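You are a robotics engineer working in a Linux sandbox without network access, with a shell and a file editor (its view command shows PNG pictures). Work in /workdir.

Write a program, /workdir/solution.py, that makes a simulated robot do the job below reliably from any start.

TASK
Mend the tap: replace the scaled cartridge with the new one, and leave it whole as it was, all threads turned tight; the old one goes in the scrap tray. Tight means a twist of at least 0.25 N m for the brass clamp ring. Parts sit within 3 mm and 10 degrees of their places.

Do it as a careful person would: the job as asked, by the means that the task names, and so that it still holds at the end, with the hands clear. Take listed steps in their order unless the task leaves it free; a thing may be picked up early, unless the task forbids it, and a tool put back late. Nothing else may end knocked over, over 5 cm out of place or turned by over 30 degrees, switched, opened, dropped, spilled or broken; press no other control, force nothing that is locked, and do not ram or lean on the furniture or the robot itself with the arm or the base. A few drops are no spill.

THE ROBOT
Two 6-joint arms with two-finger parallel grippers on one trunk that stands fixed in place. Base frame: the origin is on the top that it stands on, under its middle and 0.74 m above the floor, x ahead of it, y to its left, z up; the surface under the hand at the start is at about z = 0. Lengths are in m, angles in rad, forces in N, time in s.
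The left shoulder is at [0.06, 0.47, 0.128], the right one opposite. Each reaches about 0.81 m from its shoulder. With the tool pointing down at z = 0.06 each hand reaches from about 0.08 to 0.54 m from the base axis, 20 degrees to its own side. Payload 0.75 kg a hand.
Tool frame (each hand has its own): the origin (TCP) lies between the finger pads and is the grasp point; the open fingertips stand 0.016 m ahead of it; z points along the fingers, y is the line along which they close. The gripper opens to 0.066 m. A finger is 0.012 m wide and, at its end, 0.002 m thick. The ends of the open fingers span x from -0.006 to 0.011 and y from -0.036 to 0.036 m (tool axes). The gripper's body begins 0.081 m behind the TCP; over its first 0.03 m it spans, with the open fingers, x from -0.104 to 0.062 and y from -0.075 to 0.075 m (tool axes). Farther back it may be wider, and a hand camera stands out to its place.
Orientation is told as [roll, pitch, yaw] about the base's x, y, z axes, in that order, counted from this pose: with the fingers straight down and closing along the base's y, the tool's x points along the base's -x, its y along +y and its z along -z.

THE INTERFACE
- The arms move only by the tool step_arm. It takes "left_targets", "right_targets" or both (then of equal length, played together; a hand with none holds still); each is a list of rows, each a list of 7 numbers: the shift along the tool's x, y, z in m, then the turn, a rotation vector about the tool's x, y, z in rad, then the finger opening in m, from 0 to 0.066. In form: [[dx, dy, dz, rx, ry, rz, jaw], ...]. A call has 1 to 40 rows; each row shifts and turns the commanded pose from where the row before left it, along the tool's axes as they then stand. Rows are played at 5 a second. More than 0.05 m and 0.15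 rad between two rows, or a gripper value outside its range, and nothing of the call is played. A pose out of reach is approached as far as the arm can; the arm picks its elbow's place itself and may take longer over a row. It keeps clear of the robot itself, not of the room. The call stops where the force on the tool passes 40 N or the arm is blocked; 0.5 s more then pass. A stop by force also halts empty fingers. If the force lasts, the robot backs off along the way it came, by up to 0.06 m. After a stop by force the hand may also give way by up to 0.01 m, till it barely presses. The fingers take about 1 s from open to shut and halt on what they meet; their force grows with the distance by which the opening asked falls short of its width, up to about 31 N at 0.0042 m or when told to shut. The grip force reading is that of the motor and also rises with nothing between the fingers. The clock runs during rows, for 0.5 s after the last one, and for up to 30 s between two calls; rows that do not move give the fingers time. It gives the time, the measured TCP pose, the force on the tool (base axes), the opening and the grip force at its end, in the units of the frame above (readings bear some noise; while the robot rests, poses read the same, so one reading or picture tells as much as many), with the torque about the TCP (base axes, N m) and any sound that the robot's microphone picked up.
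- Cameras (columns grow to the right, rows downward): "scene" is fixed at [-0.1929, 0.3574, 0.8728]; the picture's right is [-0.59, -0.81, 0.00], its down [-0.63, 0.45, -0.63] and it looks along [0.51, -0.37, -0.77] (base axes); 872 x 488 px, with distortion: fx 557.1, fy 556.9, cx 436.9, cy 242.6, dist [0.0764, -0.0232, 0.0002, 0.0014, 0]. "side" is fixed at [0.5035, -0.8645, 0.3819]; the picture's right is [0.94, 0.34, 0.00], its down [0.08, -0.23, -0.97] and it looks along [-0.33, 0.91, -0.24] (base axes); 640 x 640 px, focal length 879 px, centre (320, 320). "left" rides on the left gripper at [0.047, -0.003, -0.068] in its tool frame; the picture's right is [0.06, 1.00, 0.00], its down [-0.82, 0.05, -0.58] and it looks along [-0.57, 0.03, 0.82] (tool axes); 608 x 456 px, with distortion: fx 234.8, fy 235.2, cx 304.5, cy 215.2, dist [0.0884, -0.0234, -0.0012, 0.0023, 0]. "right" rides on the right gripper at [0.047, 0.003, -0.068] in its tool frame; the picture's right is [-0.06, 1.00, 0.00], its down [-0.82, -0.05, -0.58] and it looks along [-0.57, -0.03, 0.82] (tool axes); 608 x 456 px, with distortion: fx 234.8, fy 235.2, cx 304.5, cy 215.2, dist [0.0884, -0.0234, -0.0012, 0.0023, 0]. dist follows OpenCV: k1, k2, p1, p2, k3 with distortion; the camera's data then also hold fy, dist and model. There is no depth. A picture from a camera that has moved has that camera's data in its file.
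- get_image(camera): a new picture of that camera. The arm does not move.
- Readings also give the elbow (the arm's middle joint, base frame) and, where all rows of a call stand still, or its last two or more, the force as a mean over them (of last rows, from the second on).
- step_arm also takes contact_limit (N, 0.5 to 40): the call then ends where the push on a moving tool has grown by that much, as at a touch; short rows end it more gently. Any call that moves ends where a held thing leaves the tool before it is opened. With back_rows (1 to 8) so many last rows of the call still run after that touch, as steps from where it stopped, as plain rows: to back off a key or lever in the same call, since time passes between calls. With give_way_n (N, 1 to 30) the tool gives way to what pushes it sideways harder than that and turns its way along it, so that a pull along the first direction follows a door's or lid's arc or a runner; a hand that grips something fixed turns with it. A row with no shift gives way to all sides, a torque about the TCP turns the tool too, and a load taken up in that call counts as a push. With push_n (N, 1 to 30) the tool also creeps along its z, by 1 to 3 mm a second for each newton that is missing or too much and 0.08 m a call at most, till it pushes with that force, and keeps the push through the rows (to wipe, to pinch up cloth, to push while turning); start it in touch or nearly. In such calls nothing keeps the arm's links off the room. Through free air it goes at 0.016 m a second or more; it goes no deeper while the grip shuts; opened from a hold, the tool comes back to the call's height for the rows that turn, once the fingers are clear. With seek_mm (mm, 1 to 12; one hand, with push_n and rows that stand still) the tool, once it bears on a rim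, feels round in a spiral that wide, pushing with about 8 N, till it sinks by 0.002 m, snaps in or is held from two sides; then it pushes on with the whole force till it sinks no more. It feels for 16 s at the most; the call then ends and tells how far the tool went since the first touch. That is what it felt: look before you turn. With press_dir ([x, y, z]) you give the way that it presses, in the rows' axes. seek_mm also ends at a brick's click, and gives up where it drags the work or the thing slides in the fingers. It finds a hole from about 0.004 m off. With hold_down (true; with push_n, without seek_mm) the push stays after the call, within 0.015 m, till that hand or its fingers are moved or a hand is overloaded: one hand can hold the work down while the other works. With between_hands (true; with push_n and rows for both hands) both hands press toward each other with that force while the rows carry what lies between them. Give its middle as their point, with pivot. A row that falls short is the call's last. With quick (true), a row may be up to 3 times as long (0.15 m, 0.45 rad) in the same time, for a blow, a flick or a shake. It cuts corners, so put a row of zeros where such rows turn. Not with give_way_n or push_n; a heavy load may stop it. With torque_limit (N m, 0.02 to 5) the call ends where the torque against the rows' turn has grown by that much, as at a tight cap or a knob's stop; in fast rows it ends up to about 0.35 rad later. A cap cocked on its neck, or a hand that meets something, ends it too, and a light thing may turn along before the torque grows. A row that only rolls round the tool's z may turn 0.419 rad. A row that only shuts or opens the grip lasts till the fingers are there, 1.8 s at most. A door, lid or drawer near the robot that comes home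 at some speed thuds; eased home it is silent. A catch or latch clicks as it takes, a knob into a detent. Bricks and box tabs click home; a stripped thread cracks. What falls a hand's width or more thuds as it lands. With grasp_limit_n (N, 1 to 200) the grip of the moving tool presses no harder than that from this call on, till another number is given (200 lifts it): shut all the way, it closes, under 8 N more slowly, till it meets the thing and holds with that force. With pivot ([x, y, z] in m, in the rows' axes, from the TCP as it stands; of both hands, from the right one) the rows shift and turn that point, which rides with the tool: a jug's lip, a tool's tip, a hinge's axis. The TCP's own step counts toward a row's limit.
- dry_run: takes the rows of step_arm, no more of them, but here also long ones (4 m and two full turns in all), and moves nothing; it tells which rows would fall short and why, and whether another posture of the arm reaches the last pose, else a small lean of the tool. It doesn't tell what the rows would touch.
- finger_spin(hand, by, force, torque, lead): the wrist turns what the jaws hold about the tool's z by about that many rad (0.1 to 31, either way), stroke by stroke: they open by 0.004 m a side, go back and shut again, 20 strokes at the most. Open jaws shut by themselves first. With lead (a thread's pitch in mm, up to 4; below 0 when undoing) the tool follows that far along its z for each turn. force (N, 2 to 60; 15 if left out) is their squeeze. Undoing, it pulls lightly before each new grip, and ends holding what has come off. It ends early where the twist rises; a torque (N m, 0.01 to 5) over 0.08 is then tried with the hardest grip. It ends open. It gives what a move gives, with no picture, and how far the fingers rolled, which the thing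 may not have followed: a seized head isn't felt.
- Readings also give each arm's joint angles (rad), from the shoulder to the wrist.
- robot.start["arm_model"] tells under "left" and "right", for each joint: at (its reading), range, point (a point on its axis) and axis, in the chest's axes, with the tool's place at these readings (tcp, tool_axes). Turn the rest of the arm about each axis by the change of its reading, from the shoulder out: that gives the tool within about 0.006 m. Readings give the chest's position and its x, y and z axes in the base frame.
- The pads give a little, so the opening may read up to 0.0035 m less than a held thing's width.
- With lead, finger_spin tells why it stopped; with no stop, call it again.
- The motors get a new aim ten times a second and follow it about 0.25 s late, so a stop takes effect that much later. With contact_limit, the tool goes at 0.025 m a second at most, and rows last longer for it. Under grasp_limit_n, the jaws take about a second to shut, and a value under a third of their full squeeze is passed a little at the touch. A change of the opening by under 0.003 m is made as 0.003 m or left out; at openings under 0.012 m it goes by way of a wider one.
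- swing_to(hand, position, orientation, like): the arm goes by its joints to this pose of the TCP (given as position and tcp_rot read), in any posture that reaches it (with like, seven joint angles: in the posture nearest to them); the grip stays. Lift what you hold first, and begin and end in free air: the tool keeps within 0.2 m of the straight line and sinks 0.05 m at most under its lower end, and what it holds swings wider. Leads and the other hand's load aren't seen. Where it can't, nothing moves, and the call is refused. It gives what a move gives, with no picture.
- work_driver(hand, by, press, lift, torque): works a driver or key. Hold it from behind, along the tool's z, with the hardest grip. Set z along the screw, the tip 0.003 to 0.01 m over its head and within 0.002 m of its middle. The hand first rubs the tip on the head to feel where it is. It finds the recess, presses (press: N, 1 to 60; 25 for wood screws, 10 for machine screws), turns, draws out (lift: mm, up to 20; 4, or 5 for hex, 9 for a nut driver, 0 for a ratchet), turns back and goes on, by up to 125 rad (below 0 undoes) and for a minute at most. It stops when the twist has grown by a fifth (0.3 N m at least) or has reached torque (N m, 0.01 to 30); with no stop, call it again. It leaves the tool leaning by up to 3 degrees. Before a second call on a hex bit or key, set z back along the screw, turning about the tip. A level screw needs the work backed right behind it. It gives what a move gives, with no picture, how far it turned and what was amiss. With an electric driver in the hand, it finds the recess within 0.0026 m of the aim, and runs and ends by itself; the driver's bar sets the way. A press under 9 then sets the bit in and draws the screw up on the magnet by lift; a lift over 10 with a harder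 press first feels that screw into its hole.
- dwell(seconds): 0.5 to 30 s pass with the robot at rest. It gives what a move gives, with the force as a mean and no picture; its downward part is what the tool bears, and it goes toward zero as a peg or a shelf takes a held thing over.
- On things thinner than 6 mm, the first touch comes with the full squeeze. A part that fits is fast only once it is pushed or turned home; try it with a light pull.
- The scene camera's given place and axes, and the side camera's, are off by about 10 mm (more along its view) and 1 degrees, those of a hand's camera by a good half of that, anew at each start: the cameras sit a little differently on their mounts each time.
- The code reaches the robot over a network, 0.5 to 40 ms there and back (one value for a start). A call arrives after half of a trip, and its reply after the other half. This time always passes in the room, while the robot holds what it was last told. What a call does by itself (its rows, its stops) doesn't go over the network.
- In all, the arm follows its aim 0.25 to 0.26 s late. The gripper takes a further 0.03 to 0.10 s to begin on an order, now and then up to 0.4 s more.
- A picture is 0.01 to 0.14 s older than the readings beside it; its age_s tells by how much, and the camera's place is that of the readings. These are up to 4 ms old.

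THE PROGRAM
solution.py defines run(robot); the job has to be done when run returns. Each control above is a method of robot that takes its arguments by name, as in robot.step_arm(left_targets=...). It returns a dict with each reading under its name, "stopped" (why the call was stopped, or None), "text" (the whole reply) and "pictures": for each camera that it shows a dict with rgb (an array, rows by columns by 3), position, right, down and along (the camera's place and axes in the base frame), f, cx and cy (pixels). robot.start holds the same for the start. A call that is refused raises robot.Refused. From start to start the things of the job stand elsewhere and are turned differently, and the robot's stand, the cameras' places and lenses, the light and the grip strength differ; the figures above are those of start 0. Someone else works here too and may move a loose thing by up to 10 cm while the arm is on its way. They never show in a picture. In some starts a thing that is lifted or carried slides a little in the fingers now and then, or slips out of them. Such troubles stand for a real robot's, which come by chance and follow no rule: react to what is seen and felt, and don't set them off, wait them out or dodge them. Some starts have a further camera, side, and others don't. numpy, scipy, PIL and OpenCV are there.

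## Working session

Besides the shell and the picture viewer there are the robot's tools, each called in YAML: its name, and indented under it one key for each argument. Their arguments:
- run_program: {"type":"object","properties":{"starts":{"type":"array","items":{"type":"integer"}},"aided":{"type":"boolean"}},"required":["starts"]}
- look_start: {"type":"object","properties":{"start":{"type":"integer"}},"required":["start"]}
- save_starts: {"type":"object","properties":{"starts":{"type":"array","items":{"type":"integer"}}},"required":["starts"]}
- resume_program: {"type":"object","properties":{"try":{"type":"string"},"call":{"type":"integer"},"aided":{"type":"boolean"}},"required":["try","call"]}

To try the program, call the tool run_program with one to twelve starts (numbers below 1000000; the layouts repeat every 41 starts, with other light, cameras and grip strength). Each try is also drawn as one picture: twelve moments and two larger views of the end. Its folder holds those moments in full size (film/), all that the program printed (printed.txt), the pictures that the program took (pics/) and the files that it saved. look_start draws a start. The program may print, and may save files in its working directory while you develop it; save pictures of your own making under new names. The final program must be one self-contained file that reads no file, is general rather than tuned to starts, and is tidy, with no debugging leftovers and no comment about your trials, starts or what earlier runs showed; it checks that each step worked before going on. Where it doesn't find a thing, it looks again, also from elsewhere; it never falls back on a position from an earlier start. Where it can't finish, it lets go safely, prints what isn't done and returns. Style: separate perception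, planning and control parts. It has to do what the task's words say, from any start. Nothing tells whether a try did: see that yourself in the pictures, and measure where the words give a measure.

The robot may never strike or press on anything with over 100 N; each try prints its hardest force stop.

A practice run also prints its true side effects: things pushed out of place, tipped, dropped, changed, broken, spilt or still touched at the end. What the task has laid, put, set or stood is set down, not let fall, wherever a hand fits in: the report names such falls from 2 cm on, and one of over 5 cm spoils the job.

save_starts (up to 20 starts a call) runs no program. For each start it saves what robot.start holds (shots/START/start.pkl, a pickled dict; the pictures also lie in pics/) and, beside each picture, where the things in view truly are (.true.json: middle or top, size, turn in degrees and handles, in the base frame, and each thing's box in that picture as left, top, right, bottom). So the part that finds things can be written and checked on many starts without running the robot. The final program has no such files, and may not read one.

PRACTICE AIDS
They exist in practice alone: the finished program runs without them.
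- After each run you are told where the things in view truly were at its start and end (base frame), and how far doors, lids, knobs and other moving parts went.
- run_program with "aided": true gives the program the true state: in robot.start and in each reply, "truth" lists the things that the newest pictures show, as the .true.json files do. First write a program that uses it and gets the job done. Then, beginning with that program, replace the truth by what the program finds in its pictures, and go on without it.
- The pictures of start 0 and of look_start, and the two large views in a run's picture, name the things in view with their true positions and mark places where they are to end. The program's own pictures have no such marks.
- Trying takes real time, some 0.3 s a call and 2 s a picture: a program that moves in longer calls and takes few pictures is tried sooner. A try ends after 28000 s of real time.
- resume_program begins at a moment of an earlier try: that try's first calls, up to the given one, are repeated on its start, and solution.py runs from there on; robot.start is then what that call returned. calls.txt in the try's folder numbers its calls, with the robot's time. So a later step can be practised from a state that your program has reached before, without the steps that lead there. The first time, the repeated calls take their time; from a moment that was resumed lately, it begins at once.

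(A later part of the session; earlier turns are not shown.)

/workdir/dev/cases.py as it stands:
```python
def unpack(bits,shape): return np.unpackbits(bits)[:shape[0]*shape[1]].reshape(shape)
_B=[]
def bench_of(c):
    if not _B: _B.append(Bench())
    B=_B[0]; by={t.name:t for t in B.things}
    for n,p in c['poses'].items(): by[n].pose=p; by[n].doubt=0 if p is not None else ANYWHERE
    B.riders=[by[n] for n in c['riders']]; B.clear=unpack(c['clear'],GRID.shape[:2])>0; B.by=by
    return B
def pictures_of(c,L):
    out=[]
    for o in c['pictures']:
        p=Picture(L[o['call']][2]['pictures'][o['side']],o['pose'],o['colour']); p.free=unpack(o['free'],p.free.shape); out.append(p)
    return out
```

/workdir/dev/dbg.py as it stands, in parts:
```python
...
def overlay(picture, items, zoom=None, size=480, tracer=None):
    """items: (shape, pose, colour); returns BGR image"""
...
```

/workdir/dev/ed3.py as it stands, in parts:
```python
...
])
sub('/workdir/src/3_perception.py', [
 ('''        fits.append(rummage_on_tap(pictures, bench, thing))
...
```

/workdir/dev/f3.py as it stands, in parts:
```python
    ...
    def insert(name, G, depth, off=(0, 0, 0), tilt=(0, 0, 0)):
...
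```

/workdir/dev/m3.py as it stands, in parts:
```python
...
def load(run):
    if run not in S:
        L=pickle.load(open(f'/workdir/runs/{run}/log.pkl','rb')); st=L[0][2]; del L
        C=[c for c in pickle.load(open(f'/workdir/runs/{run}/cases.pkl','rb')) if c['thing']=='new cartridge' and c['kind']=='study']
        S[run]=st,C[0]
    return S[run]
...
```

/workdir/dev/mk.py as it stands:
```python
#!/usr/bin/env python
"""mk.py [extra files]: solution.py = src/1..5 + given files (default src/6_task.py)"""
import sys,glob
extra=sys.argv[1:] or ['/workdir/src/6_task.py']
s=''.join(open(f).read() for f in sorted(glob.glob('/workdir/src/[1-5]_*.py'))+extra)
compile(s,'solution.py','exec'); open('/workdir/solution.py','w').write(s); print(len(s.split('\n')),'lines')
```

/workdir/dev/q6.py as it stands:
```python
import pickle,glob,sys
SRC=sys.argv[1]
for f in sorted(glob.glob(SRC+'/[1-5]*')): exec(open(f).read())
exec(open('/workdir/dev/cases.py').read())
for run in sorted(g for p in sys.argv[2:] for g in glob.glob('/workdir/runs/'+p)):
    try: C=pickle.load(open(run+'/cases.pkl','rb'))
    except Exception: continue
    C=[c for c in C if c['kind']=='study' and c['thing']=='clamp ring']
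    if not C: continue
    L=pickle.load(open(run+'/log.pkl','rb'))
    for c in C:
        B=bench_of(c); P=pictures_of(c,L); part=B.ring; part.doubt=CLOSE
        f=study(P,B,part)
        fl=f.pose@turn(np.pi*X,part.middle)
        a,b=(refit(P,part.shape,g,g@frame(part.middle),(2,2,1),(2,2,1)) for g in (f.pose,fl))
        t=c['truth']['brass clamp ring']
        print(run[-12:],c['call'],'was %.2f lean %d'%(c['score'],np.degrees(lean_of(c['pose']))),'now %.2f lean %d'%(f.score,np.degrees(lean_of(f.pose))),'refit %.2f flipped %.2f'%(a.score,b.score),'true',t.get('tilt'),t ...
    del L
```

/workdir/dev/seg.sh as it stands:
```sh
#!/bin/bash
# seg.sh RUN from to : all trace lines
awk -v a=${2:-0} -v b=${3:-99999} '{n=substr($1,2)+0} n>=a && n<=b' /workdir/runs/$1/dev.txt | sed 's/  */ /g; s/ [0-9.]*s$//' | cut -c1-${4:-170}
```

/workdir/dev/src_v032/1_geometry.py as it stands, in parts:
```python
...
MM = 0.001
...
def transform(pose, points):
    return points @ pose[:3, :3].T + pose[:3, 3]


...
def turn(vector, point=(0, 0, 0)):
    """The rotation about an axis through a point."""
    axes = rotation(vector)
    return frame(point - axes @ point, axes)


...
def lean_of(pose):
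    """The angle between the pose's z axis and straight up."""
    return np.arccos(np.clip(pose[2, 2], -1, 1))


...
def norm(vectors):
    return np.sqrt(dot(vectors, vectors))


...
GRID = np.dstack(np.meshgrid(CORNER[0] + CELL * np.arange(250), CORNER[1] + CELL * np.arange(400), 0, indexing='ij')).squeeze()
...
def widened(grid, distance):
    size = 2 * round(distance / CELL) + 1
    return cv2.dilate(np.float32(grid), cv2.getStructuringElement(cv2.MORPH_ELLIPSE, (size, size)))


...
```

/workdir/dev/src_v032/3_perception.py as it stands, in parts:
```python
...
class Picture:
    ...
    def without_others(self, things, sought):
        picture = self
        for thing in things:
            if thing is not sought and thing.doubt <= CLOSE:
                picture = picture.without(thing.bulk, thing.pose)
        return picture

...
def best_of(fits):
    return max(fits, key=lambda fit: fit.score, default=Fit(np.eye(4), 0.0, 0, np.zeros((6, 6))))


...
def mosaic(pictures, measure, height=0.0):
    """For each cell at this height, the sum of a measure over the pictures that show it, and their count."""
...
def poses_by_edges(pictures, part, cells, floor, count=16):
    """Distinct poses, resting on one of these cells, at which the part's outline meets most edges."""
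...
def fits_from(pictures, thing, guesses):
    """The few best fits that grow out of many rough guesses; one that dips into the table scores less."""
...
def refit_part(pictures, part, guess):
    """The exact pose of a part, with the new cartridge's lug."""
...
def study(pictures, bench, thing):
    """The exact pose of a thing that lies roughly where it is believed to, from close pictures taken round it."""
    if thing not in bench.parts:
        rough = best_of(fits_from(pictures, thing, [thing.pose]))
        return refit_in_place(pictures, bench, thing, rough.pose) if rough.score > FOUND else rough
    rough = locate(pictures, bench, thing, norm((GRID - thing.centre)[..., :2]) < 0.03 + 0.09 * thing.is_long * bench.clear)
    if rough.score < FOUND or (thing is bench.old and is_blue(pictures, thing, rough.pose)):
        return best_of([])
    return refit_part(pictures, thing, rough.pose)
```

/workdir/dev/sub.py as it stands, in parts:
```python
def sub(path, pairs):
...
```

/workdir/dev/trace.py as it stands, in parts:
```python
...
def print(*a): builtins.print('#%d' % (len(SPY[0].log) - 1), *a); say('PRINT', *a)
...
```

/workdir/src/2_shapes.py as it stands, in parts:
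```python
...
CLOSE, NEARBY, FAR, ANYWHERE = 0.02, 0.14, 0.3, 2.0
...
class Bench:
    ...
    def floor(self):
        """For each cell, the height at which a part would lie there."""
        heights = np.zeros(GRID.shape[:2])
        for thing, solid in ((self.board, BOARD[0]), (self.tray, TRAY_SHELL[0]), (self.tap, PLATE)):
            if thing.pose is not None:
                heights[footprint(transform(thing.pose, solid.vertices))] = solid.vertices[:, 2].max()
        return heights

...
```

```bash
cd /workdir && dev/seg.sh 031_start171 305 350 200; cat > dev/q10.py <<'EOF'
import pickle,glob,sys
for f in sorted(glob.glob('/workdir/src/[1-5]*')): exec(open(f).read())
exec(open('/workdir/dev/cases.py').read()); exec(open('/workdir/dev/dbg.py').read())
np.set_printoptions(precision=3,suppress=True,linewidth=200)
run='/workdir/runs/031_start171'
c=[c for c in pickle.load(open(run+'/cases.pkl','rb')) if c['kind']=='study' and c['call']==346][0]
L=pickle.load(open(run+'/log.pkl','rb'))
B=bench_of(c); P=pictures_of(c,L); part=B.ring; part.doubt=CLOSE
Q=[p.without_others(B.things,part) for p in P]
region=norm((GRID - part.centre)[..., :2]) < 0.03
votes, count = mosaic(Q, like_table, 10 * MM)
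cells = region & (widened(votes < 0.6 * count, part.radius) > 0)
G=poses_by_edges(Q,part,cells,B.floor())
for g in G: print(1000*(transform(g,part.middle)-transform(c['pose'],part.middle)),np.degrees(lean_of(g)).round())
for f in fits_from(Q,part,G): print(f.score,f.seen,1000*(transform(f.pose,part.middle)-transform(c['pose'],part.middle)),np.degrees(lean_of(f.pose)).round())
cv2.imwrite('/workdir/pics/sheet.jpg',np.hstack([overlay(p,[(part.shape,c['pose'],(0,0,255))],True,300) for p in Q]))
EOF
python dev/q10.py
```

```text
#308 refit_in_place tap 0.55 moved [ 0.4 0.7 -0.3] yaw 0.1 tilt 0.7 lean 0.1 yaw -154.2 | true@308 [0.2, 0.03, 0.055] d=[-7 5 0] yaw -154.0 tilt 0
#309 refit_height new cartridge 0.60 moved [0.1 0.1 0.5] yaw 0.1 tilt 0.0 lean 0.2 yaw -154.2 | true@309 [0.207, 0.012, 0.118] d=[-6 5 1] yaw -155.0 tilt 0
#309 fit_ring t=552
#309 _slide_on clamp ring t=552
#309 plan clamp ring L 0.87 w 50 lean 0 roll -90; standing lean 0
#309 plan clamp ring R none
#312 refit_in_place clamp ring 0.06 moved [ 1.1 -0.4 0. ] yaw -0.0 tilt 0.0 lean 0.3 yaw 59.9 | true@312 [0.325, 0.235, 0.012] d=[-51 24 -1] yaw -87.0 tilt 0
#312 PRINT Trouble: the clamp ring is not where it was.
#313 fit_ring t=559
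#313 _study tap t=559
#326 refit_in_place tap 0.52 moved [-0.2 -0.1 -0.1] yaw 0.1 tilt 0.2 lean 0.1 yaw -154.0 | true@326 [0.2, 0.03, 0.055] d=[-7 5 0] yaw -154.0 tilt 0
#326 study tap 0.52 moved [-0.2 -0.1 -0.1] yaw 0.1 tilt 0.2 lean 0.1 yaw -154.0 | true@326 [0.2, 0.03, 0.055] d=[-7 5 0] yaw -154.0 tilt 0
#326 _study clamp ring t=579
#346 rummage_on_table clamp ring 0.49 moved [ 46.4 -21.2 0.5] yaw -55.7 tilt 2.1 lean 2.1 yaw 4.2 | true@346 [0.325, 0.235, 0.012] d=[-6 4 -1] yaw -87.0 tilt 0
#346 locate clamp ring 0.49 moved [ 46.4 -21.2 0.5] yaw -55.7 tilt 2.1 lean 2.1 yaw 4.2 | true@346 [0.325, 0.235, 0.012] d=[-6 4 -1] yaw -87.0 tilt 0
#346 study clamp ring 0.53 moved [ 46.1 -21.6 0.4] yaw -54.1 tilt 0.3 lean 0.0 yaw 5.8 | true@346 [0.325, 0.235, 0.012] d=[-6 3 -1] yaw -87.0 tilt 0
#346 _slide_on clamp ring t=613
#346 plan clamp ring L 0.74 w 50 lean 0 roll 62; standing lean 0
#346 plan clamp ring R none
#350 refit_in_place clamp ring 0.55 moved [-0.7 -0.6 1.2] yaw 0.1 tilt 0.2 lean 0.2 yaw 5.9 | true@350 [0.325, 0.235, 0.012] d=[-7 3 0] yaw -87.0 tilt 0
[-18.876   9.839  11.775] 150.0
[-18.876  13.839  14.048] 90.0
[-18.876   9.839  16.46 ] 120.0
[-26.876   1.839  14.082] 90.0
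[-46.876   1.839  16.46 ] 120.0
[-18.876   9.839  16.72 ] 60.0
[-38.876  17.839  14.048] 90.0
[-30.876  29.839  14.048] 90.0
[-18.876   9.839  11.758] 150.0
[-46.876  -2.161  16.72 ] 60.0
[-18.876  21.839  14.048] 90.0
[-54.876   9.839  16.46 ] 120.0
[-18.876   9.839  16.72 ] 60.0
[-50.876  33.839  16.72 ] 60.0
[-54.876   9.839  16.72 ] 60.0
[-26.876   1.839  14.048] 90.0
0.20991485303429713 0.875 [-1.01  -0.514  3.217] 171.0
0.2561781426365199 0.850253807106599 [ 1.076 -0.933  3.503] 173.0
0.10670599984759821 0.9723502304147466 [-3.762  4.462  5.476] 72.0
0.18834905996441037 0.9180887372013652 [-8.742 -1.178 11.611] 60.0
```

View /workdir/pics/sheet.jpg

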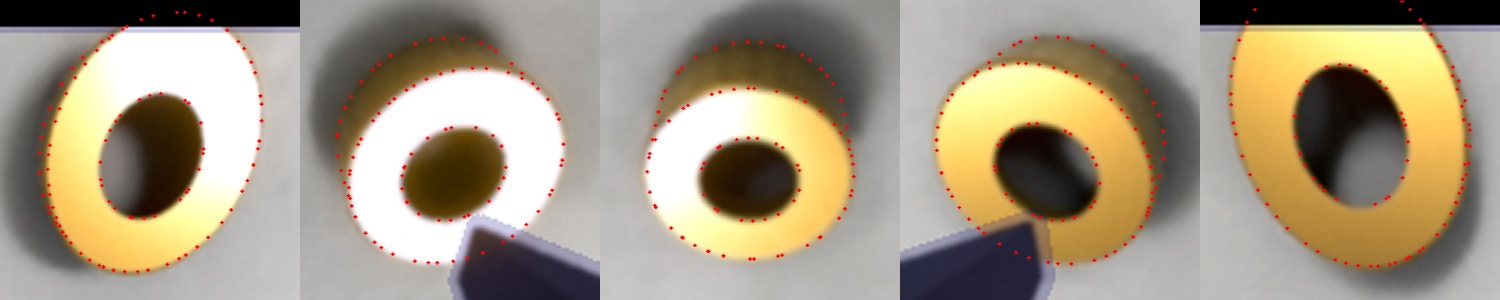

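```bash
cd /workdir && python - <<'EOF'
import sys; sys.path.insert(0,'/workdir/dev')
from sub import sub
sub('/workdir/src/3_perception.py',[('''        return best_of([])
    return refit_part(pictures, thing, rough.pose)
''','''        return best_of([])
    flips = (0, np.pi) if thing in (bench.ring, bench.dome) else (0,)     # a cup looks alike either way up
    return best_of(refit_part(pictures, thing, rough.pose @ turn(flip * X, thing.middle)) for flip in flips)
''')])
EOF
sed -e "s/clamp ring'\]/XXX']/; s/c\['thing'\]=='XXX'/c['thing']=='dome'/; s/B.ring/B.dome/" dev/q6.py | sed "s/'brass XXX'/'chrome dome'/" > dev/q6d.py; grep -n "dome" dev/q6d.py
(timeout 550 python dev/q6d.py /workdir/src '03[0-2]_*' '02[6-9]_*' > /tmp/q6d.txt &) ; timeout 560 python dev/q6.py /workdir/src '03[0-2]_*' '027_*' ; sleep 60; cat /tmp/q6d.txt
```

```text
8:    C=[c for c in C if c['kind']=='study' and c['thing']=='dome']
12:        B=bench_of(c); P=pictures_of(c,L); part=B.dome; part.doubt=CLOSE
16:        t=c['truth']['chrome dome']
s/027_start1 233 was 0.45 lean 3 now 0.56 lean 178 refit 0.55 flipped 0.41 true 1 0.182
s/027_start1 521 was 0.53 lean 0 now 0.70 lean 0 refit 0.69 flipped 0.33 true 0 0.012
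/027_start10 307 was 0.64 lean 19 now 0.72 lean 18 refit 0.72 flipped 0.35 true 18 0.122
/027_start11 470 was 0.53 lean 90 now 0.53 lean 89 refit 0.53 flipped 0.50 true 90 0.029
/027_start11 513 was 0.47 lean 90 now 0.48 lean 89 refit 0.47 flipped 0.44 true 90 0.029
/027_start11 555 was 0.48 lean 89 now 0.49 lean 90 refit 0.49 flipped 0.45 true 90 0.029
/027_start11 597 was 0.52 lean 90 now 0.52 lean 89 refit 0.51 flipped 0.48 true 90 0.029
s/027_start7 232 was 0.56 lean 9 now 0.69 lean 8 refit 0.69 flipped 0.31 true 8 0.122
031_start171 346 was 0.53 lean 0 now 0.66 lean 0 refit 0.67 flipped 0.27 true 0 0.012
031_start182 405 was 0.56 lean 0 now 0.69 lean 0 refit 0.69 flipped 0.32 true 0 0.012
032_start165 641 was 0.44 lean 174 now 0.54 lean 178 refit 0.54 flipped 0.36 true 179 0.013
032_start165 715 was 0.54 lean 3 now 0.66 lean 0 refit 0.66 flipped 0.30 true 0 0.012
032_start168 613 was 0.40 lean 175 now 0.59 lean 178 refit 0.60 flipped 0.36 true 180 0.012
032_start168 688 was 0.55 lean 0 now 0.59 lean 0 refit 0.59 flipped 0.33 true 0 0.012
032_start174 571 was 0.48 lean 0 now 0.65 lean 179 refit 0.65 flipped 0.39 true 180 0.012
032_start174 620 was 0.49 lean 0 now 0.68 lean 179 refit 0.68 flipped 0.43 true 180 0.012
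032_start180 572 was 0.43 lean 0 now 0.58 lean 179 refit 0.58 flipped 0.40 true 180 0.012
032_start180 618 was 0.45 lean 175 now 0.48 lean 178 refit 0.48 flipped 0.32 true 180 0.012
s/026_start1 169 was 0.64 lean 178 now 0.63 lean 178 refit 0.62 flipped 0.42 true 174 0.02
s/026_start2 154 was 0.51 lean 0 now 0.51 lean 0 refit 0.52 flipped 0.30 true 0 0.118
s/026_start4 166 was 0.65 lean 0 now 0.65 lean 0 refit 0.64 flipped 0.33 true 0 0.118
/027_start10 217 was 0.32 lean 0 now 0.33 lean 0 refit 0.33 flipped 0.17 true 0 0.019
/027_start11 164 was 0.63 lean 0 now 0.62 lean 0 refit 0.60 flipped 0.29 true 0 0.118
s/027_start2 175 was 0.55 lean 0 now 0.55 lean 0 refit 0.55 flipped 0.24 true 0 0.118
s/027_start2 665 was 0.00 lean 0 now 0.00 lean 0 refit 0.10 flipped 0.12 true 180 -0.721
s/027_start2 708 was 0.00 lean 0 now 0.00 lean 0 refit 0.13 flipped 0.18 true 180 -0.721
s/027_start2 759 was 0.00 lean 0 now 0.00 lean 0 refit 0.00 flipped 0.00 true 180 -0.721
s/027_start2 810 was 0.00 lean 0 now 0.00 lean 0 refit 0.07 flipped 0.10 true 180 -0.721
s/027_start5 233 was 0.43 lean 0 now 0.43 lean 0 refit 0.43 flipped 0.21 true 0 0.019
s/028_start1 508 was 0.46 lean 179 now 0.46 lean 179 refit 0.46 flipped 0.25 true 180 0.019
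s/028_start1 604 was 0.52 lean 0 now 0.51 lean 0 refit 0.52 flipped 0.24 true 0 0.019
/028_start10 444 was 0.52 lean 179 now 0.52 lean 179 refit 0.52 flipped 0.30 true 180 0.019
/028_start10 550 was 0.33 lean 0 now 0.36 lean 0 refit 0.37 flipped 0.20 true 0 0.019
029_start109 422 was 0.00 lean 0 now 0.00 lean 0 refit 0.14 flipped 0.13 true 0 0.019
029_start109 455 was 0.46 lean 0 now 0.45 lean 0 refit 0.45 flipped 0.21 true 0 0.019
029_start110 414 was 0.00 lean 0 now 0.00 lean 0 refit 0.16 flipped 0.15 true 0 0.019
029_start110 442 was 0.35 lean 0 now 0.34 lean 0 refit 0.34 flipped 0.21 true 0 0.019
```

```bash
cd /workdir && python dev/mk.py && python - <<'EOF'
import ast,re,collections
s=open('solution.py').read(); t=ast.parse(s)
words=collections.Counter(re.findall(r'[A-Za-z_]\w*',s))
names=set()
for n in ast.walk(t):
    if isinstance(n,(ast.FunctionDef,ast.ClassDef)): names.add(n.name)
    if isinstance(n,ast.Name) and isinstance(n.ctx,ast.Store): names.add(n.id)
    if isinstance(n,ast.Attribute) and isinstance(n.ctx,ast.Store): names.add(n.attr)
    if isinstance(n,ast.arg): names.add(n.arg)
    if isinstance(n,ast.alias): names.add(n.asname or n.name)
print('once:',[n for n in names if words[n]<2])
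for f in ast.walk(t):
    if isinstance(f,ast.FunctionDef):
        st={n.id for n in ast.walk(f) if isinstance(n,ast.Name) and isinstance(n.ctx,ast.Store)}|{a.arg for a in f.args.args}
        ld={n.id for n in ast.walk(f) if isinstance(n,ast.Name) and isinstance(n.ctx,ast.Load)}
        u=st-ld-{'_','self'}
        if u: print(f.name,u)
loads={n.attr for n in ast.walk(t) if isinstance(n,ast.Attribute) and isinstance(n.ctx,ast.Load)}
print({n.attr for n in ast.walk(t) if isinstance(n,ast.Attribute) and isinstance(n.ctx,ast.Store)}-loads)
EOF
awk 'length>120{print FILENAME":"FNR": "length": "$0}' src/*
```

```text
2197 lines
once: []
set()
src/1_geometry.py:125: 127: GRID = np.dstack(np.meshgrid(CORNER[0] + CELL * np.arange(250), CORNER[1] + CELL * np.arange(400), 0, indexing='ij')).squeeze()
src/2_shapes.py:135: 121:         return frame(-np.r_[transform(attitude, self.middle)[:2], transform(attitude, self.skin)[:, 2].min()]) @ attitude
src/2_shapes.py:160: 124:                 for tilt, step in zip(range(0, 181, 30), (360, 60, 36, 30, 36, 60, 360)) for heading in range(0, 360, step)]
src/2_shapes.py:172: 131:     return [Site(frame(np.multiply(centre, MM)) @ turn(quarter * np.pi / 2 * axis) @ turn(np.pi / 2 * Z), widths[quarter % 2] * MM)
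src/2_shapes.py:179: 121:     return [Site(turn(azimuth * DEG * Z) @ frame((radius - 10 * MM, 0, height / 2)) @ turn(side * np.pi / 2 * X), height)
src/2_shapes.py:251: 124:         self.dome = Part('dome', DOME, ANY, 98, (27, 7), (16, 16), (8, 24), [standing, lying, inverted], end_faces(DOME[0]))
src/2_shapes.py:252: 133:         self.ring = Part('clamp ring', RING, BRASS, 101, (12, 7), (13, 13), (8, 12), [standing, lying, inverted], end_faces(RING[0]))
src/2_shapes.py:253: 122:         self.old, self.new = (Part(name, cartridge(tint), tint, 84, (26, 18), (22, 37), (12, 28), [standing, lying], stem)
src/2_shapes.py:272: 122:         return norm(offset[:2, 3]) < 6 * MM and -6 * MM < offset[2, 3] < part.entry - 2 * MM and lean_of(offset) < 8 * DEG
src/2_shapes.py:280: 127:             part.pose = self.seat(part) @ upright(max(self.height_of(part), 0) * Z, yaw_of(inverse(self.tap.pose) @ part.pose))
src/3_perception.py:278: 121:             for middle, span, value in zip((reds + blues)[best] / 2, (blues - reds)[best], merit[best]) if value > 0.008]
src/3_perception.py:283: 123:     return best_of(Matcher([picture], WHOLE_TAP, dots @ frame(-DOTS_ON_TAP), prior(dots, (4, 4, 6), (3, 3, 6))).fit(8 * MM)
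src/3_perception.py:309: 123:             seen.weight @ twist_of(inverse(kinematics.forward(seen.joints + offsets) @ camera @ seen.tap_in_camera) @ dots)
src/3_perception.py:369: 133:     total, views = map(np.float32, mosaic(pictures, lambda picture: (picture.colours - 1) @ np.float32(thing.tint), thing.middle[2]))
src/3_perception.py:437: 128:         again = refit(pictures, thing.shape, fit.pose, frame(transform(fit.pose, thing.heart)), *np.multiply(thing.leeway, 0.6))
src/3_perception.py:450: 125:             matchers.append(Matcher(showing, thing.shape, guess, prior(frame(transform(guess, thing.heart)), *thing.leeway)))
src/3_perception.py:456: 139:         rough = [pair for pair in rough if np.abs(transform(pair[1].pose - fit.pose, thing.middle + [[0, 0, 0], 0.01 * Z])).max() > 3 * MM]
src/3_perception.py:489: 131:     return Matcher(pictures, bench.tap_shape(), tap, prior(tap, (1.5, 1.5, 1), (0.1, 0.1, 0.5)), covered).refine(np.zeros(6)).score
src/3_perception.py:568: 121:         seen = refit([picture], part.shape[:2], pose, pose @ frame(part.middle), (1.5, 1.5, 1), (1, 1, 0.1), 2 * MM).pose
src/3_perception.py:570: 122:         evidence += np.mean(picture.without(part.shape[:3], seen, 0).shows(pixels) * (blueness(picture, pixels) - 0.5), 1)
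src/3_perception.py:590: 124:     rough = locate(pictures, bench, thing, norm((GRID - thing.centre)[..., :2]) < 0.03 + 0.09 * thing.is_long * bench.clear)
src/4_planning.py:69: 121:     for y, lean, roll in ((0.42, 0, 0), (0.42, 0, 110), (0.42, 0, -110), (0.17, 0, -110), (0.17, 25, 0), (0.17, 0, 110)):
src/4_planning.py:71: 121:         yield leaned_into_reach(kinematics, hand_pose(kinematics, point, lean * DEG, side * (roll + 25 * attempt) * DEG))
src/4_planning.py:81: 124:         pose = hand_pose(kinematics, point, lean, roll * (1 - 0.1 * attempt), sideways, in_tool=MM * np.array([12, 0, 135]))
src/4_planning.py:141: 123:     """Joint angles, row by row, from above the start to above the goal, that keep these points of the tool frame clear."""
src/4_planning.py:194: 125:             yield Grip(cost + (bulge > 0.5 * MM) + 8 * max(x.max() - part.radius, 0) + 3 * np.abs(y).max(), pose, site.width)
src/4_planning.py:207: 121:     grips += [grip for site in part.sites for grip in grips_at(part, site, 2 + 30 * norm(site.pose[:3, 3] - part.heart))]
src/4_planning.py:219: 124:     if not (in_reach(kinematics, tool) and in_reach(kinematics, above) and relief.gap(kinematics, tool, points) > 1.5 * MM):
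src/4_planning.py:231: 125:         if lean_of(pose @ grip.pose @ HAND_DOWN) <= most_lean and cost + slant(pose @ grip.pose) < min(best.cost, bound, 20):
src/4_planning.py:271: 125:             if total < best.cost and all(in_reach(arm, tool @ frame(-back * Z)) for arm, tool in hands for back in (0, 0.1)):
src/5_control.py:23: 123:         self.kinematics = Kinematics(start['arm_model'][side], frame_of_axes(start['chest position'], start['chest axes']))
src/5_control.py:51: 121:         return np.vstack([hand_skin(OPEN), *([transform(inverse(self.grip.pose), self.load.skin)] if self.load else [])])
src/5_control.py:389: 127:                 for pose in views_of(arm.kinematics, Relief(self.bench), point, distance, (0, 0.35, -0.35)[self.searches % 3]):
src/5_control.py:412: 125:         pictures = self._look_round(transform(thing.pose, thing.heart), 0.05 + 0.6 * np.ptp(thing.skin[:, :2], axis=0).max())
src/5_control.py:464: 121:         user = self.team.nearest(self.bench.tray.centre if part is self.bench.old and not self.bench.tray.doubt else tap)
```

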